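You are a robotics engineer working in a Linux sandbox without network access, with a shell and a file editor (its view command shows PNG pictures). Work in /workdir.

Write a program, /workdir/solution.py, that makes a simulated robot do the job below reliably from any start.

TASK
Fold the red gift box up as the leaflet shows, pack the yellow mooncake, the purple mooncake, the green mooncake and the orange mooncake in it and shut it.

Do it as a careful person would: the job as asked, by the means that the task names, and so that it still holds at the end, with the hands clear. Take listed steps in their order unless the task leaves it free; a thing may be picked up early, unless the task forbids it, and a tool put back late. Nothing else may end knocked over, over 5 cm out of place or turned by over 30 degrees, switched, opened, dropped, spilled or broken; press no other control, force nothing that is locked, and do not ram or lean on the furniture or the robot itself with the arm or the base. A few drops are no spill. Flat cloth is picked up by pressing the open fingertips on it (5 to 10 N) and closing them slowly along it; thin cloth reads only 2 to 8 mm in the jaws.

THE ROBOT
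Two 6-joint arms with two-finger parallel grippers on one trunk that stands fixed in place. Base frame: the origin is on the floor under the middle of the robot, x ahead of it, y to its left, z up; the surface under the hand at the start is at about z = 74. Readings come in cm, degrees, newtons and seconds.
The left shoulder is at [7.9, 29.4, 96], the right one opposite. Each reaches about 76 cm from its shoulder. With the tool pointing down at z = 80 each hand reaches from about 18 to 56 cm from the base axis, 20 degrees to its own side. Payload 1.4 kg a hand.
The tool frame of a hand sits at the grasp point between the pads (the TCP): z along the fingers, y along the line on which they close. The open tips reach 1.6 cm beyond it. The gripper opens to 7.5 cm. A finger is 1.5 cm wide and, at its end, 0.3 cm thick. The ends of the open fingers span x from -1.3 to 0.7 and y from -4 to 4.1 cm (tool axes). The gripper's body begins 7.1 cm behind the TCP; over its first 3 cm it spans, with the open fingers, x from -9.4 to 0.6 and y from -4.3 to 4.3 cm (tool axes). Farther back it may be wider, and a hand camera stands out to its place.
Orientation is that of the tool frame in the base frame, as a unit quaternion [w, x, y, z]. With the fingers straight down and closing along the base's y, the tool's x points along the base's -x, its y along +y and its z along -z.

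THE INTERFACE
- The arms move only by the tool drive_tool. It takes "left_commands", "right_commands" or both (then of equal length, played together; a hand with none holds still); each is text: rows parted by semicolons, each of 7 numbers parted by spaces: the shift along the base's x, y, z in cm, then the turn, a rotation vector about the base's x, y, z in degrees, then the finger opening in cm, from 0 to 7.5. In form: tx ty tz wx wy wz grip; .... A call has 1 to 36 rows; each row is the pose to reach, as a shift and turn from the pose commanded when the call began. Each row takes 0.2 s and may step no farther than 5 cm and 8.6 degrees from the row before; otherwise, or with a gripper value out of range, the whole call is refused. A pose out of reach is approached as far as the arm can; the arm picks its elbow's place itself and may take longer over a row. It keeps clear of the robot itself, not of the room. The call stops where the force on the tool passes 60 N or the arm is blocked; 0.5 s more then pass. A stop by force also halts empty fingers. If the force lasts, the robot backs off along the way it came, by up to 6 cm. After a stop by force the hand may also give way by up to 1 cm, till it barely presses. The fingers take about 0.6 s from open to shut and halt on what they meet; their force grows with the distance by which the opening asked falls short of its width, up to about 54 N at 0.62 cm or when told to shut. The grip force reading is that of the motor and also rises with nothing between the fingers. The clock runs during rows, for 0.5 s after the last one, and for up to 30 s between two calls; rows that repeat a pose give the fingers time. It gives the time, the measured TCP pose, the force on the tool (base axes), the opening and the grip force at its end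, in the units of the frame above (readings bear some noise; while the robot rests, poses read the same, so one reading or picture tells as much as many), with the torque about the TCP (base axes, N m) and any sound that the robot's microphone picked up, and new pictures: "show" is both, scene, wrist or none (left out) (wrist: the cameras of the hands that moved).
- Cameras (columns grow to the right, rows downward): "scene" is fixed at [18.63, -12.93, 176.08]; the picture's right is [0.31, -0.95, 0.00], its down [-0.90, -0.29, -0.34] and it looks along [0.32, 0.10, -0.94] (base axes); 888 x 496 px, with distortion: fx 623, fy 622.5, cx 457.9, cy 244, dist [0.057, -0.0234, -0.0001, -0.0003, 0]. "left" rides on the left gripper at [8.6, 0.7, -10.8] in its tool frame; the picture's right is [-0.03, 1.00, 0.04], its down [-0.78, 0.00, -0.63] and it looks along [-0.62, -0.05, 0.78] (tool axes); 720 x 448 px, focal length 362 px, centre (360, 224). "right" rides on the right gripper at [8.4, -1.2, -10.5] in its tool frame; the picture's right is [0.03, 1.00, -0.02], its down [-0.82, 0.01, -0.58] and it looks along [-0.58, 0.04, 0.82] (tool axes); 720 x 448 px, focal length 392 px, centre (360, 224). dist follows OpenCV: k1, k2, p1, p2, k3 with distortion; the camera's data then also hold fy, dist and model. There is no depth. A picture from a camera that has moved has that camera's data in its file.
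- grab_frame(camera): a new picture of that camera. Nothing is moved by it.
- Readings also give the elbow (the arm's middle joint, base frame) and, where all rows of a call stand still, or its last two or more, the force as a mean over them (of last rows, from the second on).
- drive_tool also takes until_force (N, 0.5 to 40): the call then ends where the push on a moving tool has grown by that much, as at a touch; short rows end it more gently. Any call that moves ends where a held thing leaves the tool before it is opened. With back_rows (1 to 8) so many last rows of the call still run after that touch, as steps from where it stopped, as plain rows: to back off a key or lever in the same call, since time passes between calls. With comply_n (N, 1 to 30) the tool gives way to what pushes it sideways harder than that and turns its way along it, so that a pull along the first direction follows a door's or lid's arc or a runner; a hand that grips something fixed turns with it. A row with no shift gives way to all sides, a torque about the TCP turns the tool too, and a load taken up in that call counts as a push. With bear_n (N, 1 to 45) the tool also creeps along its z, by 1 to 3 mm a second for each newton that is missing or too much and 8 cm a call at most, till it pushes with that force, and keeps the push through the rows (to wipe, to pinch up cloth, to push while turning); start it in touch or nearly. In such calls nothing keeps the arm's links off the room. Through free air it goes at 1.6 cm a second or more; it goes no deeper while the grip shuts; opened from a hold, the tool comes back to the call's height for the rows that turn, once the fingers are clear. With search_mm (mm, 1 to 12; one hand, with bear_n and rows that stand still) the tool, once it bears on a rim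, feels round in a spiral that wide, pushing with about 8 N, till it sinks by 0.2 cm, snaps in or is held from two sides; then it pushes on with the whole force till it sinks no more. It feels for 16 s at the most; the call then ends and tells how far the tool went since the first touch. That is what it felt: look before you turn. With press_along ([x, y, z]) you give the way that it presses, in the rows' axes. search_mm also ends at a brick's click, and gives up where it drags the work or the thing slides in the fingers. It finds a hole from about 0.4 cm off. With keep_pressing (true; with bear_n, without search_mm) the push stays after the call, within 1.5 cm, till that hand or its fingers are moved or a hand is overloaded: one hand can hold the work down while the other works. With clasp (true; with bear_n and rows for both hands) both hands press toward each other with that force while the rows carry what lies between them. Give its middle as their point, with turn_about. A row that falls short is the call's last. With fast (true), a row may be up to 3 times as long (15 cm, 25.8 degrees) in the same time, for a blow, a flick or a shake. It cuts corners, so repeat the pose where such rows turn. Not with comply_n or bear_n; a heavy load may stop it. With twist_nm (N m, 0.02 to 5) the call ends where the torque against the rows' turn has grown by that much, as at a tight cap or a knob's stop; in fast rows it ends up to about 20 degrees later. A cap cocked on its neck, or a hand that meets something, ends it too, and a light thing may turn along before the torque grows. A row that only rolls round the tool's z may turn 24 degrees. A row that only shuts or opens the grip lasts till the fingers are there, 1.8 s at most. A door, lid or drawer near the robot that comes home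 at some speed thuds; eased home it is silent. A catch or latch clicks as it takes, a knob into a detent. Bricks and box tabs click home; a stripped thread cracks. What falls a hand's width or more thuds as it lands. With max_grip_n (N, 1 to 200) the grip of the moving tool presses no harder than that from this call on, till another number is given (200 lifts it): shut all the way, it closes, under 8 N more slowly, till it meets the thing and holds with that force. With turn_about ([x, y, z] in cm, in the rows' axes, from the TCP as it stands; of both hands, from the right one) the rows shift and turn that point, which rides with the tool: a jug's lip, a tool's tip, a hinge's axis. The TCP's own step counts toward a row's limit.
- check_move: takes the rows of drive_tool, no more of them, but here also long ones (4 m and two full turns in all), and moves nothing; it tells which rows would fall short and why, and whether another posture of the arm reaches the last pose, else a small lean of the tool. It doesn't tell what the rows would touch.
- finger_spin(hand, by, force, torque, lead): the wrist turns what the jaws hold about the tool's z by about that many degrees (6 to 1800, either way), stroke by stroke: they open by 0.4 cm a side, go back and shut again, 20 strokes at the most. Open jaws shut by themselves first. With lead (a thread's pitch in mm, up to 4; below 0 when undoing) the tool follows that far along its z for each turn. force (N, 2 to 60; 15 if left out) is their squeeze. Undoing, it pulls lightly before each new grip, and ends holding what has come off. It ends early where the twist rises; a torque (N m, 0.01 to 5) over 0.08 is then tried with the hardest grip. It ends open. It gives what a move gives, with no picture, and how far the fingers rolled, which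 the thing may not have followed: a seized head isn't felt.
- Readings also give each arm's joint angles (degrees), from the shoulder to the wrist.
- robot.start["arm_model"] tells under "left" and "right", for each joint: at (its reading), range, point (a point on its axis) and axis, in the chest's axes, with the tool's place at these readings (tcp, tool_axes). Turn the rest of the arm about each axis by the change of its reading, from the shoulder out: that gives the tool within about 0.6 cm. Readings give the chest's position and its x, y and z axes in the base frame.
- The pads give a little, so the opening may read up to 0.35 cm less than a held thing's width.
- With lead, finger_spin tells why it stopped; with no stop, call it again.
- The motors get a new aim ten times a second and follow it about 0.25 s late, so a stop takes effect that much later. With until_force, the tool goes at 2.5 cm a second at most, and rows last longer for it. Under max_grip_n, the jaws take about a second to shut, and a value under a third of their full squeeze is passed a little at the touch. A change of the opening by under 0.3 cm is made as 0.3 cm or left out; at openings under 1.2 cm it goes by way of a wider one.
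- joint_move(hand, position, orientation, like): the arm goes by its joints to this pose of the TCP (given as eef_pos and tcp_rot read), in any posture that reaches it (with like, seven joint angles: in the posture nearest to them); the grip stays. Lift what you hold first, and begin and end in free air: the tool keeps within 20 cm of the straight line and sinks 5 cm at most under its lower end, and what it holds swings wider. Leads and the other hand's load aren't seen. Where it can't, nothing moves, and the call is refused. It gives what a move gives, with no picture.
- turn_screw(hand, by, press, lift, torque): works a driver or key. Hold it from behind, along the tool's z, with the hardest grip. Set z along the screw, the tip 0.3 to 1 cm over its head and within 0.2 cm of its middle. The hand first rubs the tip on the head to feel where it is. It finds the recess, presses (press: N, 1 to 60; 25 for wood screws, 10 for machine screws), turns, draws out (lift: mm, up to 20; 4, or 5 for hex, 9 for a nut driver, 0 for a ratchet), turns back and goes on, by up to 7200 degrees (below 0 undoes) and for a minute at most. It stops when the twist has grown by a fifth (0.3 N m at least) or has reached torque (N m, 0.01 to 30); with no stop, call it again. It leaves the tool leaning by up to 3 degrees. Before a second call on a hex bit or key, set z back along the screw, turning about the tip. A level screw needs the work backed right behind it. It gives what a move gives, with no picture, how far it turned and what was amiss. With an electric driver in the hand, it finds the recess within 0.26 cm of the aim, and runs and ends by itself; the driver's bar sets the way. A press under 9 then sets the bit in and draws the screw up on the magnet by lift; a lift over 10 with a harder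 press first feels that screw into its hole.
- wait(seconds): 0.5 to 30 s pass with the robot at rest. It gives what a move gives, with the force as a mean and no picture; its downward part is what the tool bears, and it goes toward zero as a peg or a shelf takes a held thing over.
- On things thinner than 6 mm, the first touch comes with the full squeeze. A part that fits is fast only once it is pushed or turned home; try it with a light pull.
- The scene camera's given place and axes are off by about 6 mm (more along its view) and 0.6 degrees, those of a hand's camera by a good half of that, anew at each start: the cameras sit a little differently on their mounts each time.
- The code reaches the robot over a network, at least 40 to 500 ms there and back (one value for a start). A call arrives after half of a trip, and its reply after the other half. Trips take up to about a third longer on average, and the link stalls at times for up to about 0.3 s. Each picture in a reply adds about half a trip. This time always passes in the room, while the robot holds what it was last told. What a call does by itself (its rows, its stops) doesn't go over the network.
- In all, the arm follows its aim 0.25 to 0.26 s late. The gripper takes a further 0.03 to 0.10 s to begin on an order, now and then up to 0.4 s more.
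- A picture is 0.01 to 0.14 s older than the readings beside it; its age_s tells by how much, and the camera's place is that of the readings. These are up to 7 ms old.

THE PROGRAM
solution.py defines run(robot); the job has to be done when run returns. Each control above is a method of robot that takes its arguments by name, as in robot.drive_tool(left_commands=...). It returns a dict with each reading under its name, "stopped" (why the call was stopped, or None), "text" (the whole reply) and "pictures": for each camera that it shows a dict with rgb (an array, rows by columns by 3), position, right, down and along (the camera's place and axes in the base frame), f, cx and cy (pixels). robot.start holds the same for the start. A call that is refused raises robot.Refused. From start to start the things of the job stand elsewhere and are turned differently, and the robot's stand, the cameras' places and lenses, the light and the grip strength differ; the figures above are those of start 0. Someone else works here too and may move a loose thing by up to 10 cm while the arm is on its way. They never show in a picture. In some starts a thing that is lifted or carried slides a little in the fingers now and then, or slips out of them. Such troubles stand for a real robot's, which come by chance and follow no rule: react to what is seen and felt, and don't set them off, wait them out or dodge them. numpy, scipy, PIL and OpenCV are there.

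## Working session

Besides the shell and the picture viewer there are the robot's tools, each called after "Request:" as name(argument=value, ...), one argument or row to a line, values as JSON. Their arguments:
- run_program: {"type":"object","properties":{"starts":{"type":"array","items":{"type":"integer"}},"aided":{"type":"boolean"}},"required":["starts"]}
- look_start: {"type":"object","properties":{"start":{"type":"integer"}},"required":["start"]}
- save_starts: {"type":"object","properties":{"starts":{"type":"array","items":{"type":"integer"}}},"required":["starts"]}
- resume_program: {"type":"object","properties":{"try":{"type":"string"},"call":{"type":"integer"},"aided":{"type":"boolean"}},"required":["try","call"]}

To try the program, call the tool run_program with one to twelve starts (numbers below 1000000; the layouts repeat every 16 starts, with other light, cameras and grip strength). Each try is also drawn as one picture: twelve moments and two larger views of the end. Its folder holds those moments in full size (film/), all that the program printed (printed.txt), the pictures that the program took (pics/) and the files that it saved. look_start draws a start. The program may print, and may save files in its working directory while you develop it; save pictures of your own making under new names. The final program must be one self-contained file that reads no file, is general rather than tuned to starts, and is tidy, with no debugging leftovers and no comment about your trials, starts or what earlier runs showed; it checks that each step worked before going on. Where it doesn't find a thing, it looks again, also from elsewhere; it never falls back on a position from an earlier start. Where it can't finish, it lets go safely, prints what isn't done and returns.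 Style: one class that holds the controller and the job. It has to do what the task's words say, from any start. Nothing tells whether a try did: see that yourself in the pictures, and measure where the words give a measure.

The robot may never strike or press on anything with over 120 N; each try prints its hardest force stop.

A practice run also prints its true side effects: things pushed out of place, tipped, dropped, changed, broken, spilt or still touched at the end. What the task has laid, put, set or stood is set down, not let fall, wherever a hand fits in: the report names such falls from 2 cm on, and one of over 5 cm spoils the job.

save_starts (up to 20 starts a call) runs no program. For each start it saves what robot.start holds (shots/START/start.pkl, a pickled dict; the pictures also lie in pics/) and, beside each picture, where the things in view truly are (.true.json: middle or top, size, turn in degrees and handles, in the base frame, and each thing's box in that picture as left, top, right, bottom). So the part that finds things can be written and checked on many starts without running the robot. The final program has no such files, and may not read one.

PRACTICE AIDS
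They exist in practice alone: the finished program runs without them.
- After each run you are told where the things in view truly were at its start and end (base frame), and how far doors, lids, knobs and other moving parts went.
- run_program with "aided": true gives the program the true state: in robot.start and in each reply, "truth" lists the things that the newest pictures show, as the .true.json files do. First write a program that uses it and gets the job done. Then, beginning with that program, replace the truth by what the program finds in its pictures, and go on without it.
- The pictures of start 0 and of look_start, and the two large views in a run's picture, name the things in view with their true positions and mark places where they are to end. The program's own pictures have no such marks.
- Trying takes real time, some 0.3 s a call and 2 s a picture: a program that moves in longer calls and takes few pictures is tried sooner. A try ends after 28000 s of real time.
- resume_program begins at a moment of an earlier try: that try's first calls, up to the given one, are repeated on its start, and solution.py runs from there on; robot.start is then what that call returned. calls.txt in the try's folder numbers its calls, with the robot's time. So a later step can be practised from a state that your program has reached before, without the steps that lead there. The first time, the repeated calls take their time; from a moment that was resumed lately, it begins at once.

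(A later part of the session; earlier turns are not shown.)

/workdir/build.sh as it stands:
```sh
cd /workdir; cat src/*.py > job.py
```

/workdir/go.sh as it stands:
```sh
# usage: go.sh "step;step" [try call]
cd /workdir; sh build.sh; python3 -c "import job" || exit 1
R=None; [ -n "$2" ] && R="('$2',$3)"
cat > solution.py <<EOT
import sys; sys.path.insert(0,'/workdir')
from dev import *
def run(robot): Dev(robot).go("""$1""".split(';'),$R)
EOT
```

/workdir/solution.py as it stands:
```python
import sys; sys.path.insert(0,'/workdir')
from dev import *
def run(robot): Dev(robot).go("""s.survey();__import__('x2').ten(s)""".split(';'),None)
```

View /workdir/v/m.png

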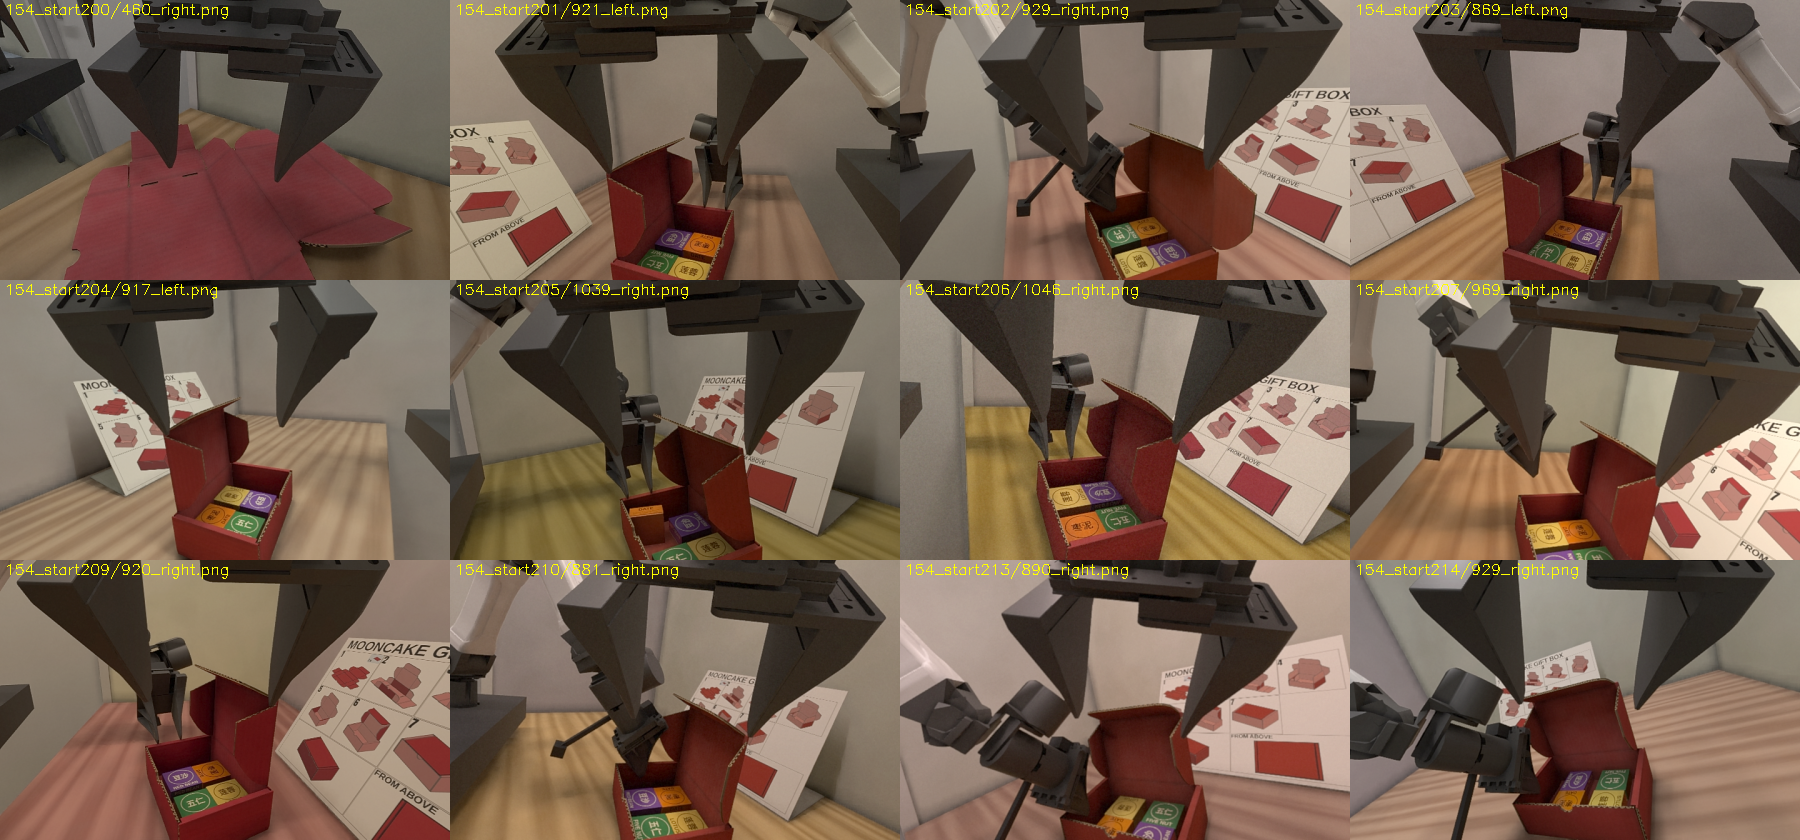

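```bash
cd /workdir; sh go.sh "$(python3 -c 'import dev;print(dev.ALL)');s.clear_hands()"
```

```text
(no output)
```

Request:
run_program(
  starts=[200,205,206,201,216,221,208,211,212,215],
  aided=true,
)

```text
start 200: the program ran to its end; ended at 1061 s after 498 calls; force stops 0; side effects: none; picture: runs/158_start200/film.png
truly, at the start (base frame, cm): red gift box middle [23.3, -22.5, 73.8], turned -130.0 degrees; yellow mooncake middle [29.8, 1.9, 74.9], turned -100.0 degrees; red gift box inside top [23.6, -22.7, 74.0], turned -130.0 degrees; green mooncake middle [49.8, -13.6, 74.9], turned 99.0 degrees; orange mooncake middle [4.3, -59.7, 74.9], turned 1.0 degrees; red gift box right lid wing middle [30.7, -43.3, 73.8], turned to 0.0 degrees (shut 90.0, open 0.0); red gift box right back ear middle [22.5, -38.0, 73.8], turned to 0.0 degrees (shut 90.0, open 0.0); red gift box lid middle [37.7, -34.7, 73.8], turned to -0.0 degrees (shut 90.0, open 0.0); red gift box left front ear middle [24.1, -7.0, 73.8], turned to -0.0 degrees (shut 90.0, open 0.0); red gift box tuck flap middle [44.6, -40.6, 73.8], turned to -0.0 degrees (shut 90.0, open 0.0); red gift box left outer wall middle [31.7, -12.6, 73.8], turned to 0.0 degrees (shut 90.0, open 0.0); red gift box left wall top middle [33.9, -9.9, 73.8], turned to 0.0 degrees (shut 90.0, open 0.0); red gift box back wall middle [30.6, -28.7, 73.8], turned to -0.0 degrees (shut 90.0, open 0.0); red gift box left inner wall middle [36.2, -7.3, 73.8], turned to 0.0 degrees (shut 90.0, open 0.0); leaflet middle [54.4, -49.0, 86.9], turned -127.0 degrees; red gift box front wall middle [16.0, -16.3, 73.8], turned to 0.0 degrees (shut 90.0, open 0.0)
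truly, at the end (base frame, cm): red gift box middle [46.8, -3.8, 73.8], turned -88.0 degrees; yellow mooncake middle [23.2, -68.2, 74.9], turned 114.0 degrees; red gift box inside top [47.2, -3.8, 74.0], turned -88.0 degrees; purple mooncake middle [11.6, -70.9, 74.9], turned -173.0 degrees; green mooncake middle [-6.8, -62.4, 74.9], turned -22.0 degrees; red gift box right back ear middle [55.3, -15.6, 76.6], turned to 28.3 degrees (shut 90.0, open 0.0); red gift box back wall middle [55.9, -3.6, 75.5], turned to 32.4 degrees (shut 90.0, open 0.0); red gift box right outer wall middle [47.1, -16.8, 73.8], turned to 0.1 degrees (shut 90.0, open 0.0); red gift box right lid wing middle [65.2, -13.8, 78.8], turned to 42.2 degrees (shut 90.0, open 0.0); red gift box right wall top middle [47.2, -20.3, 73.8], turned to -0.1 degrees (shut 90.0, open 0.0); red gift box lid middle [64.8, -3.4, 77.2], turned to -32.2 degrees (shut 90.0, open 0.0); red gift box right inner wall middle [47.3, -23.8, 73.8], turned to -0.2 degrees (shut 90.0, open 0.0); red gift box right front ear middle [37.7, -16.5, 73.9], turned to 0.3 degrees (shut 90.0, open 0.0); red gift box front wall middle [37.3, -4.1, 73.9], turned to 0.6 degrees (shut 90.0, open 0.0); red gift box left front ear middle [37.1, 8.3, 73.9], turned to 0.9 degrees (shut 90.0, open 0.0); red gift box left inner wall middle [46.3, 15.7, 75.3], turned to 28.0 degrees (shut 90.0, open 0.0)
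truly, parts that move: red gift box right lid wing turns from 90 (shut) to 0 (open) degrees: 0 at the start, 0 to 57.7 on the way, 42.2 at the end; red gift box right back ear turns from 90 (shut) to 0 (open) degrees: 0 at the start, 0 to 52 on the way, 28.3 at the end; red gift box lid turns from 90 (shut) to 0 (open) degrees: -0 at the start, -60.5 to 6.8 on the way, -32.2 at the end; red gift box left front ear turns from 90 (shut) to 0 (open) degrees: -0 at the start, -0 to 4.8 on the way, 0.9 at the end; red gift box tuck flap turns from 90 (shut) to 0 (open) degrees: -0 at the start, -0 to 0.1 on the way, 0.1 at the end; red gift box left outer wall turns from 90 (shut) to 0 (open) degrees: 0 at the start, -0.1 to 5 on the way, 0 at the end; red gift box left wall top turns from 90 (shut) to 0 (open) degrees: 0 at the start, 0 to 2.8 on the way, 0.6 at the end; red gift box back wall turns from 90 (shut) to 0 (open) degrees: -0 at the start, -0.2 to 73.1 on the way, 32.4 at the end
In trying to fold the back wall, the right hand has missed the card.
In trying to fold the back wall, the right hand has missed the card.
In trying to fold the back wall, the right hand has missed the card.
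In trying to fold the back wall, the right hand was stopped: row 1 (row 1: joint 3, 4 at its end (1 is at the shoulder); short by 1.0 cm and 4.0 degrees).

start 205: the program ran to its end; ended at 1468 s after 893 calls; force stops 0; side effects: none; picture: runs/158_start205/film.png
truly, at the start (base frame, cm): red gift box middle [31.5, 10.6, 75.1], turned -76.0 degrees; yellow mooncake middle [36.3, -15.9, 76.2], turned 18.0 degrees; red gift box inside top [31.9, 10.7, 75.2], turned -76.0 degrees; purple mooncake middle [47.4, 48.1, 76.2], turned 107.0 degrees; green mooncake middle [48.5, -11.9, 76.2], turned 15.0 degrees; orange mooncake middle [40.7, 34.5, 76.2], turned 62.0 degrees; red gift box right front ear middle [25.3, -3.6, 75.1], turned to -0.0 degrees (shut 90.0, open 0.0); red gift box right outer wall middle [34.6, -2.0, 75.1], turned to 0.0 degrees (shut 90.0, open 0.0); red gift box right wall top middle [35.5, -5.4, 75.1], turned to 0.0 degrees (shut 90.0, open 0.0); red gift box left inner wall middle [26.8, 30.0, 75.1], turned to 0.0 degrees (shut 90.0, open 0.0); red gift box front wall middle [22.3, 8.4, 75.1], turned to 0.0 degrees (shut 90.0, open 0.0); red gift box left back ear middle [37.7, 24.9, 75.1], turned to 0.0 degrees (shut 90.0, open 0.0); red gift box left wall top middle [27.6, 26.6, 75.1], turned to 0.0 degrees (shut 90.0, open 0.0); red gift box right inner wall middle [36.3, -8.7, 75.1], turned to 0.0 degrees (shut 90.0, open 0.0); red gift box left outer wall middle [28.4, 23.3, 75.1], turned to 0.0 degrees (shut 90.0, open 0.0); red gift box left lid wing middle [47.4, 25.9, 75.1], turned to 0.0 degrees (shut 90.0, open 0.0)
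truly, at the end (base frame, cm): red gift box middle [44.7, -0.8, 75.1], turned -93.0 degrees; yellow mooncake middle [48.0, -4.6, 76.5], turned -3.0 degrees; red gift box inside top [45.1, -0.8, 75.2], turned -93.0 degrees; purple mooncake middle [48.4, 2.5, 76.5], turned 87.0 degrees; green mooncake middle [42.7, -4.6, 76.5], turned -3.0 degrees; orange mooncake middle [43.0, 3.2, 76.5], turned -3.0 degrees; red gift box right wall top middle [44.3, -10.3, 81.4], turned to 90.4 degrees (shut 90.0, open 0.0); red gift box left wall top middle [45.1, 8.7, 81.4], turned to 93.6 degrees (shut 90.0, open 0.0); red gift box right outer wall middle [44.2, -10.7, 78.2], turned to 89.6 degrees (shut 90.0, open 0.0); red gift box right inner wall middle [44.3, -10.0, 78.3], turned to 88.9 degrees (shut 90.0, open 0.0); red gift box right lid wing middle [44.3, -9.3, 78.8], turned to 95.9 degrees (shut 90.0, open 0.0); red gift box left outer wall middle [45.1, 9.0, 78.2], turned to 89.6 degrees (shut 90.0, open 0.0); red gift box left inner wall middle [45.1, 8.3, 78.2], turned to 85.7 degrees (shut 90.0, open 0.0); red gift box left lid wing middle [45.1, 7.5, 78.8], turned to 99.5 degrees (shut 90.0, open 0.0); red gift box lid middle [44.8, -0.8, 81.1], turned to 91.2 degrees (shut 90.0, open 0.0); red gift box front wall middle [38.3, -0.5, 78.2], turned to 89.4 degrees (shut 90.0, open 0.0)
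truly, parts that move: red gift box right front ear turns from 90 (shut) to 0 (open) degrees: -0 at the start, -1.5 to 146.1 on the way, 89.6 at the end; red gift box right outer wall turns from 90 (shut) to 0 (open) degrees: 0 at the start, -0.1 to 91.6 on the way, 89.6 at the end; red gift box right wall top turns from 90 (shut) to 0 (open) degrees: 0 at the start, 0 to 93.7 on the way, 90.4 at the end; red gift box left inner wall turns from 90 (shut) to 0 (open) degrees: 0 at the start, 0 to 139.8 on the way, 85.7 at the end; red gift box front wall turns from 90 (shut) to 0 (open) degrees: 0 at the start, 0 to 135.5 on the way, 89.4 at the end; red gift box left back ear turns from 90 (shut) to 0 (open) degrees: 0 at the start, 0 to 148.4 on the way, 89.6 at the end; red gift box left wall top turns from 90 (shut) to 0 (open) degrees: 0 at the start, -0.1 to 94.9 on the way, 93.6 at the end; red gift box right inner wall turns from 90 (shut) to 0 (open) degrees: 0 at the start, -0.1 to 129.2 on the way, 88.9 at the end

start 206: the program ran to its end; ended at 1662 s after 941 calls; force stops 0; side effects: none; picture: runs/158_start206/film.png
truly, at the start (base frame, cm): red gift box middle [40.5, 7.6, 73.6], turned -72.0 degrees; yellow mooncake middle [30.8, 35.0, 74.8], turned 172.0 degrees; red gift box inside top [40.9, 7.7, 73.8], turned -72.0 degrees; purple mooncake middle [48.5, 38.0, 74.8], turned -158.0 degrees; green mooncake middle [60.0, -24.8, 74.8], turned -163.0 degrees; orange mooncake middle [37.1, -24.3, 74.8], turned 81.0 degrees; red gift box left front ear middle [27.7, 16.4, 73.6], turned to -0.0 degrees (shut 90.0, open 0.0); red gift box left outer wall middle [36.4, 19.9, 73.6], turned to 0.0 degrees (shut 90.0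, open 0.0); red gift box left wall top middle [35.3, 23.3, 73.6], turned to 0.0 degrees (shut 90.0, open 0.0); red gift box right front ear middle [35.5, -7.1, 73.6], turned to -0.0 degrees (shut 90.0, open 0.0); red gift box front wall middle [31.5, 4.6, 73.6], turned to 0.0 degrees (shut 90.0, open 0.0); red gift box left inner wall middle [34.3, 26.5, 73.6], turned to 0.0 degrees (shut 90.0, open 0.0); red gift box left back ear middle [45.6, 22.3, 73.6], turned to 0.0 degrees (shut 90.0, open 0.0); red gift box right outer wall middle [44.6, -4.7, 73.6], turned to 0.0 degrees (shut 90.0, open 0.0); red gift box right wall top middle [45.7, -8.0, 73.6], turned to 0.0 degrees (shut 90.0, open 0.0); red gift box back wall middle [49.6, 10.6, 73.6], turned to -0.0 degrees (shut 90.0, open 0.0)
truly, at the end (base frame, cm): red gift box middle [43.6, 0.0, 73.6], turned -91.0 degrees; yellow mooncake middle [41.1, 3.8, 75.1], turned 89.0 degrees; red gift box inside top [44.0, 0.0, 73.8], turned -91.0 degrees; purple mooncake middle [46.9, 3.8, 75.1], turned 179.0 degrees; green mooncake middle [46.8, -3.5, 75.1], turned -91.0 degrees; orange mooncake middle [41.1, -3.7, 75.1], turned -1.0 degrees; red gift box left wall top middle [43.7, 9.5, 79.9], turned to 93.7 degrees (shut 90.0, open 0.0); red gift box right wall top middle [43.5, -9.5, 79.9], turned to 91.0 degrees (shut 90.0, open 0.0); red gift box left front ear middle [40.1, 9.6, 76.7], turned to 89.6 degrees (shut 90.0, open 0.0); red gift box left outer wall middle [43.7, 9.9, 76.8], turned to 89.6 degrees (shut 90.0, open 0.0); red gift box right outer wall middle [43.5, -9.8, 76.8], turned to 89.6 degrees (shut 90.0, open 0.0); red gift box left inner wall middle [43.7, 9.2, 76.8], turned to 85.6 degrees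 (shut 90.0, open 0.0); red gift box left lid wing middle [43.7, 8.5, 77.4], turned to 96.1 degrees (shut 90.0, open 0.0); red gift box right inner wall middle [43.5, -9.1, 76.8], turned to 88.4 degrees (shut 90.0, open 0.0); red gift box right lid wing middle [43.5, -8.4, 77.4], turned to 95.9 degrees (shut 90.0, open 0.0); red gift box lid middle [43.7, 0.0, 79.7], turned to 91.5 degrees (shut 90.0, open 0.0)
truly, parts that move: red gift box left front ear turns from 90 (shut) to 0 (open) degrees: -0 at the start, -1.2 to 148.6 on the way, 89.6 at the end; red gift box left outer wall turns from 90 (shut) to 0 (open) degrees: 0 at the start, -0.1 to 91.1 on the way, 89.6 at the end; red gift box left wall top turns from 90 (shut) to 0 (open) degrees: 0 at the start, 0 to 95 on the way, 93.7 at the end; red gift box right front ear turns from 90 (shut) to 0 (open) degrees: -0 at the start, -2.9 to 151.5 on the way, 89.6 at the end; red gift box front wall turns from 90 (shut) to 0 (open) degrees: 0 at the start, 0 to 135.4 on the way, 89.6 at the end; red gift box left inner wall turns from 90 (shut) to 0 (open) degrees: 0 at the start, -0.1 to 130.4 on the way, 85.6 at the end; red gift box left back ear turns from 90 (shut) to 0 (open) degrees: 0 at the start, 0 to 149.9 on the way, 89.6 at the end; red gift box right outer wall turns from 90 (shut) to 0 (open) degrees: 0 at the start, -0.1 to 90.6 on the way, 89.6 at the end

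start 201: the program ran to its end; ended at 1560 s after 930 calls; force stops 0; side effects: none; picture: runs/158_start201/film.png
truly, at the start (base frame, cm): red gift box middle [34.4, 10.7, 73.5], turned -80.0 degrees; yellow mooncake middle [30.8, 46.2, 74.5], turned -71.0 degrees; red gift box inside top [34.8, 10.7, 73.6], turned -80.0 degrees; purple mooncake middle [57.3, -25.2, 74.5], turned -88.0 degrees; green mooncake middle [23.2, 39.9, 74.5], turned 102.0 degrees; orange mooncake middle [49.3, -12.5, 74.5], turned -6.0 degrees; red gift box left wall top middle [31.4, 26.9, 73.5], turned to 0.0 degrees (shut 90.0, open 0.0); red gift box left inner wall middle [30.8, 30.3, 73.5], turned to 0.0 degrees (shut 90.0, open 0.0); red gift box left outer wall middle [32.0, 23.5, 73.5], turned to 0.0 degrees (shut 90.0, open 0.0); red gift box left front ear middle [22.9, 21.1, 73.5], turned to -0.0 degrees (shut 90.0, open 0.0); red gift box left back ear middle [41.4, 24.5, 73.5], turned to 0.0 degrees (shut 90.0, open 0.0); red gift box front wall middle [25.0, 8.9, 73.5], turned to 0.0 degrees (shut 90.0, open 0.0); red gift box back wall middle [43.8, 12.4, 73.5], turned to -0.0 degrees (shut 90.0, open 0.0); red gift box left lid wing middle [51.2, 25.0, 73.5], turned to 0.0 degrees (shut 90.0, open 0.0); red gift box lid middle [53.0, 14.1, 73.5], turned to -0.0 degrees (shut 90.0, open 0.0); red gift box right outer wall middle [36.7, -2.1, 73.5], turned to 0.0 degrees (shut 90.0, open 0.0)
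truly, at the end (base frame, cm): purple mooncake middle [49.7, -3.7, 74.8], turned -91.0 degrees; green mooncake middle [44.1, -3.5, 74.8], turned 87.0 degrees; red gift box right wall top middle [46.3, -9.5, 79.8], turned to 89.2 degrees (shut 90.0, open 0.0); red gift box left wall top middle [46.4, 9.5, 79.7], turned to 93.3 degrees (shut 90.0, open 0.0); red gift box right front ear middle [42.7, -9.5, 76.5], turned to 89.6 degrees (shut 90.0, open 0.0); red gift box left outer wall middle [46.4, 9.8, 76.6], turned to 89.6 degrees (shut 90.0, open 0.0); red gift box right outer wall middle [46.2, -9.9, 76.6], turned to 89.6 degrees (shut 90.0, open 0.0); red gift box right inner wall middle [46.3, -9.2, 76.7], turned to 90.1 degrees (shut 90.0, open 0.0); red gift box left inner wall middle [46.4, 9.1, 76.6], turned to 86.1 degrees (shut 90.0, open 0.0); red gift box left lid wing middle [46.4, 8.5, 77.2], turned to 93.6 degrees (shut 90.0, open 0.0); red gift box right lid wing middle [46.3, -8.5, 77.2], turned to 94.6 degrees (shut 90.0, open 0.0); red gift box front wall middle [39.9, 0.0, 76.6], turned to 89.5 degrees (shut 90.0, open 0.0); red gift box tuck flap middle [40.2, 0.0, 76.5], turned to 88.2 degrees (shut 90.0, open 0.0); red gift box lid middle [46.4, 0.0, 79.5], turned to 91.4 degrees (shut 90.0, open 0.0)
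truly, parts that move: red gift box left wall top turns from 90 (shut) to 0 (open) degrees: 0 at the start, 0 to 94.7 on the way, 93.3 at the end; red gift box left inner wall turns from 90 (shut) to 0 (open) degrees: 0 at the start, -0.2 to 130.8 on the way, 86.1 at the end; red gift box left outer wall turns from 90 (shut) to 0 (open) degrees: 0 at the start, -0.1 to 90.8 on the way, 89.6 at the end; red gift box left front ear turns from 90 (shut) to 0 (open) degrees: -0 at the start, -3.7 to 145.5 on the way, 89.6 at the end; red gift box left back ear turns from 90 (shut) to 0 (open) degrees: 0 at the start, 0 to 151 on the way, 89.6 at the end; red gift box front wall turns from 90 (shut) to 0 (open) degrees: 0 at the start, 0 to 137.3 on the way, 89.5 at the end; red gift box back wall turns from 90 (shut) to 0 (open) degrees: -0 at the start, -0 to 113.2 on the way, 90.7 at the end; red gift box left lid wing turns from 90 (shut) to 0 (open) degrees: 0 at the start, -2.8 to 157 on the way, 93.6 at the end

start 216: the program ran to its end; ended at 2145 s after 1132 calls; force stops 0; side effects: none; picture: runs/158_start216/film.png
truly, at the start (base frame, cm): red gift box middle [23.3, -22.5, 73.8], turned -130.0 degrees; yellow mooncake middle [29.8, 1.9, 74.9], turned -100.0 degrees; red gift box inside top [23.6, -22.7, 74.0], turned -130.0 degrees; purple mooncake middle [9.1, -51.0, 74.9], turned -94.0 degrees; green mooncake middle [49.8, -13.6, 74.9], turned 99.0 degrees; orange mooncake middle [4.3, -59.7, 74.9], turned 1.0 degrees; red gift box right lid wing middle [30.7, -43.3, 73.8], turned to 0.0 degrees (shut 90.0, open 0.0); red gift box left front ear middle [24.1, -7.0, 73.8], turned to -0.0 degrees (shut 90.0, open 0.0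); red gift box left wall top middle [33.9, -9.9, 73.8], turned to 0.0 degrees (shut 90.0, open 0.0); red gift box left outer wall middle [31.7, -12.6, 73.8], turned to 0.0 degrees (shut 90.0, open 0.0); red gift box lid middle [37.7, -34.7, 73.8], turned to -0.0 degrees (shut 90.0, open 0.0); red gift box left inner wall middle [36.2, -7.3, 73.8], turned to 0.0 degrees (shut 90.0, open 0.0); red gift box right back ear middle [22.5, -38.0, 73.8], turned to 0.0 degrees (shut 90.0, open 0.0); red gift box tuck flap middle [44.6, -40.6, 73.8], turned to -0.0 degrees (shut 90.0, open 0.0); red gift box back wall middle [30.6, -28.7, 73.8], turned to -0.0 degrees (shut 90.0, open 0.0); leaflet middle [54.4, -49.0, 86.9], turned -127.0 degrees
truly, at the end (base frame, cm): red gift box middle [43.8, -2.4, 73.8], turned -92.0 degrees; yellow mooncake middle [47.5, 0.9, 75.2], turned 178.0 degrees; red gift box inside top [44.2, -2.4, 74.0], turned -92.0 degrees; purple mooncake middle [47.3, -5.9, 75.2], turned -92.0 degrees; green mooncake middle [42.3, 0.8, 75.2], turned 88.0 degrees; orange mooncake middle [42.1, -5.9, 75.2], turned -1.0 degrees; red gift box right wall top middle [43.5, -11.9, 80.2], turned to 78.1 degrees (shut 90.0, open 0.0); leaflet middle [54.4, -49.8, 86.9], turned -128.0 degrees; red gift box right outer wall middle [43.5, -12.2, 77.0], turned to 89.7 degrees (shut 90.0, open 0.0); red gift box right inner wall middle [43.5, -11.5, 77.2], turned to 101.1 degrees (shut 90.0, open 0.0); red gift box right lid wing middle [43.5, -10.7, 77.6], turned to 97.6 degrees (shut 90.0, open 0.0); red gift box left wall top middle [44.2, 7.2, 80.1], turned to 93.3 degrees (shut 90.0, open 0.0); red gift box left outer wall middle [44.2, 7.5, 77.0], turned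 to 89.6 degrees (shut 90.0, open 0.0); red gift box left inner wall middle [44.1, 6.8, 77.0], turned to 86.0 degrees (shut 90.0, open 0.0); red gift box left lid wing middle [44.1, 6.0, 77.6], turned to 98.1 degrees (shut 90.0, open 0.0); red gift box lid middle [43.9, -2.4, 79.9], turned to 91.1 degrees (shut 90.0, open 0.0)
truly, parts that move: red gift box right lid wing turns from 90 (shut) to 0 (open) degrees: 0 at the start, 0 to 164.3 on the way, 97.6 at the end; red gift box left front ear turns from 90 (shut) to 0 (open) degrees: -0 at the start, -2.6 to 148.6 on the way, 89.6 at the end; red gift box left wall top turns from 90 (shut) to 0 (open) degrees: 0 at the start, -0.2 to 94.5 on the way, 93.3 at the end; red gift box left outer wall turns from 90 (shut) to 0 (open) degrees: 0 at the start, -0.1 to 90.5 on the way, 89.6 at the end; red gift box lid turns from 90 (shut) to 0 (open) degrees: -0 at the start, -7.1 to 91.1 on the way, 91.1 at the end; red gift box left inner wall turns from 90 (shut) to 0 (open) degrees: 0 at the start, -0.1 to 140.4 on the way, 86 at the end; red gift box right back ear turns from 90 (shut) to 0 (open) degrees: 0 at the start, 0 to 144.5 on the way, 89.6 at the end; red gift box tuck flap turns from 90 (shut) to 0 (open) degrees: -0 at the start, -0 to 115.6 on the way, 88.5 at the end
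In trying to fold the back wall, the right hand has missed the card.
In trying to fold the back wall, the right hand has missed the card.

start 221: the program ran to its end; ended at 1630 s after 943 calls; force stops 0; side effects: none; picture: runs/158_start221/film.png
truly, at the start (base frame, cm): red gift box middle [31.5, 10.6, 75.1], turned -76.0 degrees; yellow mooncake middle [36.3, -15.9, 76.2], turned 18.0 degrees; red gift box inside top [31.9, 10.7, 75.2], turned -76.0 degrees; purple mooncake middle [47.4, 48.1, 76.2], turned 107.0 degrees; green mooncake middle [48.5, -11.9, 76.2], turned 15.0 degrees; orange mooncake middle [40.7, 34.5, 76.2], turned 62.0 degrees; red gift box right front ear middle [25.3, -3.6, 75.1], turned to -0.0 degrees (shut 90.0, open 0.0); red gift box right outer wall middle [34.6, -2.0, 75.1], turned to 0.0 degrees (shut 90.0, open 0.0); red gift box front wall middle [22.3, 8.4, 75.1], turned to 0.0 degrees (shut 90.0, open 0.0); red gift box right wall top middle [35.5, -5.4, 75.1], turned to 0.0 degrees (shut 90.0, open 0.0); red gift box left outer wall middle [28.4, 23.3, 75.1], turned to 0.0 degrees (shut 90.0, open 0.0); red gift box right inner wall middle [36.3, -8.7, 75.1], turned to 0.0 degrees (shut 90.0, open 0.0); red gift box left wall top middle [27.6, 26.6, 75.1], turned to 0.0 degrees (shut 90.0, open 0.0); red gift box left back ear middle [37.7, 24.9, 75.1], turned to 0.0 degrees (shut 90.0, open 0.0); red gift box left inner wall middle [26.8, 30.0, 75.1], turned to 0.0 degrees (shut 90.0, open 0.0); red gift box right back ear middle [43.6, 0.9, 75.1], turned to 0.0 degrees (shut 90.0, open 0.0)
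truly, at the end (base frame, cm): red gift box middle [43.5, -3.7, 75.1], turned -94.0 degrees; red gift box right wall top middle [42.9, -13.2, 81.3], turned to 93.8 degrees (shut 90.0, open 0.0); red gift box right outer wall middle [42.9, -13.5, 78.2], turned to 89.6 degrees (shut 90.0, open 0.0); red gift box right inner wall middle [42.9, -12.8, 78.2], turned to 85.6 degrees (shut 90.0, open 0.0); red gift box right lid wing middle [42.9, -12.2, 78.8], turned to 95.8 degrees (shut 90.0, open 0.0); red gift box left wall top middle [44.1, 5.8, 81.4], turned to 91.3 degrees (shut 90.0, open 0.0); red gift box left outer wall middle [44.1, 6.1, 78.2], turned to 89.6 degrees (shut 90.0, open 0.0); red gift box left inner wall middle [44.0, 5.4, 78.3], turned to 88.1 degrees (shut 90.0, open 0.0); red gift box lid middle [43.5, -3.7, 81.1], turned to 91.1 degrees (shut 90.0, open 0.0); red gift box left lid wing middle [44.0, 4.7, 78.8], turned to 95.8 degrees (shut 90.0, open 0.0); red gift box front wall middle [37.0, -3.3, 78.2], turned to 89.3 degrees (shut 90.0, open 0.0); red gift box tuck flap middle [37.4, -3.3, 78.1], turned to 88.5 degrees (shut 90.0, open 0.0); red gift box back wall middle [49.8, -4.1, 78.2], turned to 91.0 degrees (shut 90.0, open 0.0)
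truly, parts that move: red gift box right front ear turns from 90 (shut) to 0 (open) degrees: -0 at the start, -1.2 to 150.4 on the way, 89.6 at the end; red gift box right outer wall turns from 90 (shut) to 0 (open) degrees: 0 at the start, -1.7 to 91.3 on the way, 89.6 at the end; red gift box front wall turns from 90 (shut) to 0 (open) degrees: 0 at the start, -0.6 to 137.1 on the way, 89.3 at the end; red gift box right wall top turns from 90 (shut) to 0 (open) degrees: 0 at the start, -0.2 to 95 on the way, 93.8 at the end; red gift box left outer wall turns from 90 (shut) to 0 (open) degrees: 0 at the start, -0.1 to 90.5 on the way, 89.6 at the end; red gift box right inner wall turns from 90 (shut) to 0 (open) degrees: 0 at the start, 0 to 131.2 on the way, 85.6 at the end; red gift box left wall top turns from 90 (shut) to 0 (open) degrees: 0 at the start, 0 to 95 on the way, 91.3 at the end; red gift box left back ear turns from 90 (shut) to 0 (open) degrees: 0 at the start, 0 to 150.2 on the way, 89.6 at the end

start 208: the program ran to its end; ended at 1955 s after 1040 calls; force stops 0; side effects: none; picture: runs/158_start208/film.png
truly, at the start (base frame, cm): red gift box middle [41.1, 4.8, 74.2], turned -88.0 degrees; yellow mooncake middle [48.2, 31.4, 75.2], turned -49.0 degrees; red gift box inside top [41.5, 4.8, 74.3], turned -88.0 degrees; purple mooncake middle [59.1, -26.0, 75.2], turned -62.0 degrees; green mooncake middle [50.6, 41.9, 75.2], turned 158.0 degrees; orange mooncake middle [30.7, -20.9, 75.2], turned 83.0 degrees; red gift box right front ear middle [32.0, -7.8, 74.2], turned to -0.0 degrees (shut 90.0, open 0.0); red gift box right outer wall middle [41.5, -8.2, 74.2], turned to 0.0 degrees (shut 90.0,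 open 0.0); red gift box right wall top middle [41.6, -11.7, 74.2], turned to 0.0 degrees (shut 90.0, open 0.0); red gift box right inner wall middle [41.7, -15.1, 74.2], turned to 0.0 degrees (shut 90.0, open 0.0); red gift box front wall middle [31.6, 4.5, 74.2], turned to 0.0 degrees (shut 90.0, open 0.0); red gift box left front ear middle [31.3, 16.9, 74.2], turned to -0.0 degrees (shut 90.0, open 0.0); red gift box left outer wall middle [40.7, 17.8, 74.2], turned to 0.0 degrees (shut 90.0, open 0.0); red gift box right back ear middle [50.9, -7.3, 74.2], turned to 0.0 degrees (shut 90.0, open 0.0); red gift box left wall top middle [40.6, 21.3, 74.2], turned to 0.0 degrees (shut 90.0, open 0.0); red gift box left inner wall middle [40.5, 24.7, 74.2], turned to 0.0 degrees (shut 90.0, open 0.0)
truly, at the end (base frame, cm): red gift box middle [36.2, 6.8, 74.2], turned -92.0 degrees; yellow mooncake middle [33.3, 7.3, 75.5], turned -94.0 degrees; red gift box inside top [36.6, 6.8, 74.3], turned -92.0 degrees; purple mooncake middle [32.5, 0.6, 75.5], turned -92.0 degrees; green mooncake middle [39.4, 10.1, 75.5], turned 88.0 degrees; orange mooncake middle [38.3, 0.5, 75.5], turned -1.0 degrees; red gift box left lid wing middle [38.2, 15.6, 85.6], turned to 86.2 degrees (shut 90.0, open 0.0); red gift box left wall top middle [36.5, 16.3, 80.5], turned to 93.8 degrees (shut 90.0, open 0.0); red gift box left outer wall middle [36.5, 16.6, 77.4], turned to 89.6 degrees (shut 90.0, open 0.0); red gift box left inner wall middle [36.5, 15.9, 77.3], turned to 85.6 degrees (shut 90.0, open 0.0); red gift box tuck flap middle [35.1, 6.8, 92.2], turned to 66.6 degrees (shut 90.0, open 0.0); red gift box lid middle [40.2, 6.7, 86.3], turned to 20.2 degrees (shut 90.0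, open 0.0); red gift box front wall middle [29.8, 7.0, 77.3], turned to 89.6 degrees (shut 90.0, open 0.0); red gift box right lid wing middle [37.7, -1.7, 85.6], turned to 97.4 degrees (shut 90.0, open 0.0); red gift box back wall middle [42.5, 6.6, 77.4], turned to 91.2 degrees (shut 90.0, open 0.0); red gift box right wall top middle [35.9, -2.7, 80.5], turned to 87.7 degrees (shut 90.0, open 0.0)
truly, parts that move: red gift box right front ear turns from 90 (shut) to 0 (open) degrees: -0 at the start, -3.5 to 151 on the way, 89.6 at the end; red gift box right outer wall turns from 90 (shut) to 0 (open) degrees: 0 at the start, -0.1 to 90.5 on the way, 89.6 at the end; red gift box right wall top turns from 90 (shut) to 0 (open) degrees: 0 at the start, -0.3 to 95 on the way, 87.7 at the end; red gift box right inner wall turns from 90 (shut) to 0 (open) degrees: 0 at the start, -0.1 to 138.6 on the way, 91.7 at the end; red gift box front wall turns from 90 (shut) to 0 (open) degrees: 0 at the start, 0 to 136.3 on the way, 89.6 at the end; red gift box left front ear turns from 90 (shut) to 0 (open) degrees: -0 at the start, -2.4 to 145.9 on the way, 89.6 at the end; red gift box left outer wall turns from 90 (shut) to 0 (open) degrees: 0 at the start, -0.1 to 90.5 on the way, 89.6 at the end; red gift box right back ear turns from 90 (shut) to 0 (open) degrees: 0 at the start, 0 to 154.6 on the way, 89.7 at the end
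In trying to tuck the lid in, the right hand is held up.
In trying to tuck the lid in, the right hand is held up.
In trying to tuck the lid in, the right hand is held up.
In trying to tuck the lid in, the right hand is held up.

start 211: the program ran to its end; ended at 1708 s after 893 calls; force stops 0; side effects: none; picture: runs/158_start211/film.png
truly, at the start (base frame, cm): red gift box middle [41.1, -5.2, 75.0], turned -87.0 degrees; yellow mooncake middle [69.1, 21.0, 76.2], turned -87.0 degrees; red gift box inside top [41.5, -5.2, 75.2], turned -87.0 degrees; purple mooncake middle [35.0, -37.3, 76.2], turned 88.0 degrees; green mooncake middle [35.6, 38.4, 76.2], turned 167.0 degrees; orange mooncake middle [59.6, -29.0, 76.2], turned 36.0 degrees; red gift box front wall middle [31.6, -5.7, 75.0], turned to 0.0 degrees (shut 90.0, open 0.0); red gift box right front ear middle [32.4, -18.1, 75.0], turned to -0.0 degrees (shut 90.0, open 0.0); red gift box right outer wall middle [41.9, -18.2, 75.0], turned to 0.0 degrees (shut 90.0, open 0.0); red gift box right wall top middle [42.1, -21.6, 75.0], turned to 0.0 degrees (shut 90.0, open 0.0); red gift box right inner wall middle [42.3, -25.1, 75.0], turned to 0.0 degrees (shut 90.0, open 0.0); red gift box left front ear middle [30.9, 6.6, 75.0], turned to -0.0 degrees (shut 90.0, open 0.0); red gift box right back ear middle [51.2, -17.0, 75.0], turned to 0.0 degrees (shut 90.0, open 0.0); red gift box back wall middle [50.6, -4.6, 75.0], turned to -0.0 degrees (shut 90.0, open 0.0); red gift box left outer wall middle [40.3, 7.8, 75.0], turned to 0.0 degrees (shut 90.0, open 0.0); red gift box left wall top middle [40.1, 11.3, 75.0], turned to 0.0 degrees (shut 90.0, open 0.0)
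truly, at the end (base frame, cm): red gift box middle [42.9, 0.7, 75.0], turned -91.0 degrees; yellow mooncake middle [46.4, 4.4, 76.5], turned -91.0 degrees; red gift box inside top [43.3, 0.7, 75.2], turned -91.0 degrees; purple mooncake middle [40.7, -3.1, 76.5], turned -1.0 degrees; green mooncake middle [40.8, 4.4, 76.5], turned 89.0 degrees; orange mooncake middle [46.3, -2.9, 76.5], turned -1.0 degrees; red gift box right wall top middle [42.8, -8.9, 81.3], turned to 91.0 degrees (shut 90.0, open 0.0); red gift box left wall top middle [43.0, 10.2, 81.3], turned to 93.7 degrees (shut 90.0, open 0.0); red gift box left front ear middle [39.5, 10.2, 78.1], turned to 89.6 degrees (shut 90.0, open 0.0); red gift box right outer wall middle [42.8, -9.2, 78.2], turned to 89.6 degrees (shut 90.0, open 0.0); red gift box left outer wall middle [43.0, 10.5, 78.2], turned to 89.6 degrees (shut 90.0, open 0.0); red gift box right inner wall middle [42.8, -8.5, 78.2], turned to 88.4 degrees (shut 90.0, open 0.0); red gift box left inner wall middle [43.0, 9.8, 78.2], turned to 85.7 degrees (shut 90.0, open 0.0); red gift box right lid wing middle [42.8, -7.7, 78.8], turned to 97.0 degrees (shut 90.0, open 0.0); red gift box left lid wing middle [43.1, 9.0, 78.8], turned to 98.2 degrees (shut 90.0, open 0.0); red gift box front wall middle [36.5, 0.8, 78.2], turned to 89.4 degrees (shut 90.0, open 0.0)
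truly, parts that move: red gift box front wall turns from 90 (shut) to 0 (open) degrees: 0 at the start, 0 to 135.2 on the way, 89.4 at the end; red gift box right front ear turns from 90 (shut) to 0 (open) degrees: -0 at the start, -0.9 to 145.4 on the way, 89.6 at the end; red gift box right outer wall turns from 90 (shut) to 0 (open) degrees: 0 at the start, -0.1 to 91.5 on the way, 89.6 at the end; red gift box right wall top turns from 90 (shut) to 0 (open) degrees: 0 at the start, 0 to 94.5 on the way, 91 at the end; red gift box right inner wall turns from 90 (shut) to 0 (open) degrees: 0 at the start, 0 to 127.4 on the way, 88.4 at the end; red gift box left front ear turns from 90 (shut) to 0 (open) degrees: -0 at the start, -2.9 to 155.9 on the way, 89.6 at the end; red gift box right back ear turns from 90 (shut) to 0 (open) degrees: 0 at the start, 0 to 148 on the way, 89.6 at the end; red gift box back wall turns from 90 (shut) to 0 (open) degrees: -0 at the start, -0 to 109.4 on the way, 90.6 at the end

start 212: the program ran to its end; ended at 1719 s after 955 calls; force stops 0; side effects: none; picture: runs/158_start212/film.png
truly, at the start (base frame, cm): red gift box middle [37.2, 1.9, 73.3], turned -87.0 degrees; yellow mooncake middle [52.5, 18.7, 74.3], turned -144.0 degrees; red gift box inside top [37.6, 1.9, 73.4], turned -87.0 degrees; purple mooncake middle [40.0, -32.6, 74.3], turned 38.0 degrees; green mooncake middle [28.5, -21.5, 74.3], turned 18.0 degrees; orange mooncake middle [44.8, 35.9, 74.3], turned -119.0 degrees; red gift box right front ear middle [28.4, -10.9, 73.3], turned to -0.0 degrees (shut 90.0, open 0.0); red gift box right outer wall middle [37.8, -11.1, 73.3], turned to 0.0 degrees (shut 90.0, open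 0.0); red gift box right wall top middle [38.0, -14.6, 73.3], turned to 0.0 degrees (shut 90.0, open 0.0); red gift box right inner wall middle [38.2, -18.0, 73.3], turned to 0.0 degrees (shut 90.0, open 0.0); red gift box front wall middle [27.7, 1.4, 73.3], turned to 0.0 degrees (shut 90.0, open 0.0); red gift box left front ear middle [27.3, 13.8, 73.3], turned to -0.0 degrees (shut 90.0, open 0.0); red gift box left outer wall middle [36.6, 14.9, 73.3], turned to 0.0 degrees (shut 90.0, open 0.0); red gift box right back ear middle [47.2, -10.0, 73.3], turned to 0.0 degrees (shut 90.0, open 0.0); red gift box left wall top middle [36.5, 18.3, 73.3], turned to 0.0 degrees (shut 90.0, open 0.0); red gift box left inner wall middle [36.3, 21.8, 73.3], turned to 0.0 degrees (shut 90.0, open 0.0)
truly, at the end (base frame, cm): red gift box right wall top middle [44.9, -9.9, 79.5], turned to 93.7 degrees (shut 90.0, open 0.0); red gift box left wall top middle [44.9, 9.2, 79.6], turned to 88.3 degrees (shut 90.0, open 0.0); red gift box right outer wall middle [44.9, -10.2, 76.4], turned to 89.6 degrees (shut 90.0, open 0.0); red gift box left outer wall middle [44.9, 9.5, 76.4], turned to 89.6 degrees (shut 90.0, open 0.0); red gift box right inner wall middle [44.9, -9.5, 76.4], turned to 85.6 degrees (shut 90.0, open 0.0); red gift box left inner wall middle [44.9, 8.8, 76.5], turned to 91.1 degrees (shut 90.0, open 0.0); red gift box right lid wing middle [44.9, -8.7, 77.0], turned to 97.1 degrees (shut 90.0, open 0.0); red gift box left lid wing middle [44.9, 8.1, 77.0], turned to 96.6 degrees (shut 90.0, open 0.0); red gift box lid middle [44.9, -0.3, 79.3], turned to 91.1 degrees (shut 90.0, open 0.0); red gift box front wall middle [38.5, -0.3, 76.4], turned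 to 89.3 degrees (shut 90.0, open 0.0); red gift box tuck flap middle [38.8, -0.3, 76.3], turned to 88.5 degrees (shut 90.0, open 0.0); red gift box back wall middle [51.2, -0.4, 76.4], turned to 91.0 degrees (shut 90.0, open 0.0)
truly, parts that move: red gift box right front ear turns from 90 (shut) to 0 (open) degrees: -0 at the start, -3.2 to 156.8 on the way, 89.6 at the end; red gift box right outer wall turns from 90 (shut) to 0 (open) degrees: 0 at the start, -0.1 to 90.5 on the way, 89.6 at the end; red gift box right wall top turns from 90 (shut) to 0 (open) degrees: 0 at the start, 0 to 95 on the way, 93.7 at the end; red gift box right inner wall turns from 90 (shut) to 0 (open) degrees: 0 at the start, 0 to 140 on the way, 85.6 at the end; red gift box front wall turns from 90 (shut) to 0 (open) degrees: 0 at the start, -0.4 to 136.5 on the way, 89.3 at the end; red gift box left front ear turns from 90 (shut) to 0 (open) degrees: -0 at the start, -2.6 to 146.3 on the way, 89.6 at the end; red gift box left outer wall turns from 90 (shut) to 0 (open) degrees: 0 at the start, -0.1 to 90.6 on the way, 89.6 at the end; red gift box right back ear turns from 90 (shut) to 0 (open) degrees: 0 at the start, 0 to 148.6 on the way, 89.6 at the end

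start 215: the program ran to its end; ended at 2117 s after 1014 calls; force stops 0; side effects: none; picture: runs/158_start215/film.png
truly, at the start (base frame, cm): red gift box middle [41.7, 15.5, 75.0], turned -70.0 degrees; yellow mooncake middle [61.6, 51.1, 76.0], turned 44.0 degrees; red gift box inside top [42.0, 15.7, 75.2], turned -70.0 degrees; purple mooncake middle [50.2, -21.0, 76.0], turned -5.0 degrees; green mooncake middle [70.4, 4.7, 76.0], turned -14.0 degrees; orange mooncake middle [49.6, 43.8, 76.0], turned 20.0 degrees; red gift box left inner wall middle [34.7, 34.2, 75.0], turned to 0.0 degrees (shut 90.0, open 0.0); red gift box left wall top middle [35.9, 31.0, 75.0], turned to 0.0 degrees (shut 90.0, open 0.0); red gift box left outer wall middle [37.1, 27.7, 75.0], turned to 0.0 degrees (shut 90.0, open 0.0); red gift box left front ear middle [28.5, 23.8, 75.0], turned to -0.0 degrees (shut 90.0, open 0.0); red gift box left back ear middle [46.2, 30.4, 75.0], turned to 0.0 degrees (shut 90.0, open 0.0); red gift box right front ear middle [37.1, 0.7, 75.0], turned to -0.0 degrees (shut 90.0, open 0.0)
truly, at the end (base frame, cm): red gift box middle [44.2, 0.8, 75.0], turned -91.0 degrees; yellow mooncake middle [41.8, 4.8, 76.3], turned -1.0 degrees; purple mooncake middle [47.4, -2.5, 76.3], turned -1.0 degrees; green mooncake middle [41.6, -2.9, 76.3], turned -1.0 degrees; orange mooncake middle [47.6, 4.6, 76.3], turned -1.0 degrees; red gift box left wall top middle [44.5, 10.3, 81.3], turned to 93.6 degrees (shut 90.0, open 0.0); red gift box right wall top middle [44.0, -8.8, 81.3], turned to 90.5 degrees (shut 90.0, open 0.0); red gift box left outer wall middle [44.5, 10.6, 78.2], turned to 89.6 degrees (shut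 90.0, open 0.0); red gift box left inner wall middle [44.4, 9.9, 78.2], turned to 85.7 degrees (shut 90.0, open 0.0); red gift box right outer wall middle [44.0, -9.1, 78.2], turned to 89.6 degrees (shut 90.0, open 0.0); red gift box left lid wing middle [44.5, 9.1, 78.7], turned to 97.5 degrees (shut 90.0, open 0.0); red gift box right inner wall middle [44.0, -8.4, 78.2], turned to 88.8 degrees (shut 90.0, open 0.0); red gift box right lid wing middle [44.0, -7.6, 78.7], turned to 97.8 degrees (shut 90.0, open 0.0); red gift box front wall middle [37.8, 0.9, 78.1], turned to 89.4 degrees (shut 90.0, open 0.0); red gift box lid middle [44.3, 0.8, 81.1], turned to 91.5 degrees (shut 90.0, open 0.0); red gift box tuck flap middle [38.1, 0.9, 78.0], turned to 88.1 degrees (shut 90.0, open 0.0)
truly, parts that move: red gift box left inner wall turns from 90 (shut) to 0 (open) degrees: 0 at the start, 0 to 134 on the way, 85.7 at the end; red gift box left wall top turns from 90 (shut) to 0 (open) degrees: 0 at the start, -0.1 to 94.8 on the way, 93.6 at the end; red gift box left outer wall turns from 90 (shut) to 0 (open) degrees: 0 at the start, -0.7 to 91.2 on the way, 89.6 at the end; red gift box left front ear turns from 90 (shut) to 0 (open) degrees: -0 at the start, -2.2 to 148.6 on the way, 89.6 at the end; red gift box left back ear turns from 90 (shut) to 0 (open) degrees: 0 at the start, 0 to 149.9 on the way, 89.6 at the end; red gift box right front ear turns from 90 (shut) to 0 (open) degrees: -0 at the start, -3.2 to 154.8 on the way, 89.6 at the end; red gift box right inner wall turns from 90 (shut) to 0 (open) degrees: 0 at the start, 0 to 140.5 on the way, 88.8 at the end; red gift box right wall top turns from 90 (shut) to 0 (open) degrees: 0 at the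 start, 0 to 95 on the way, 90.5 at the end
```

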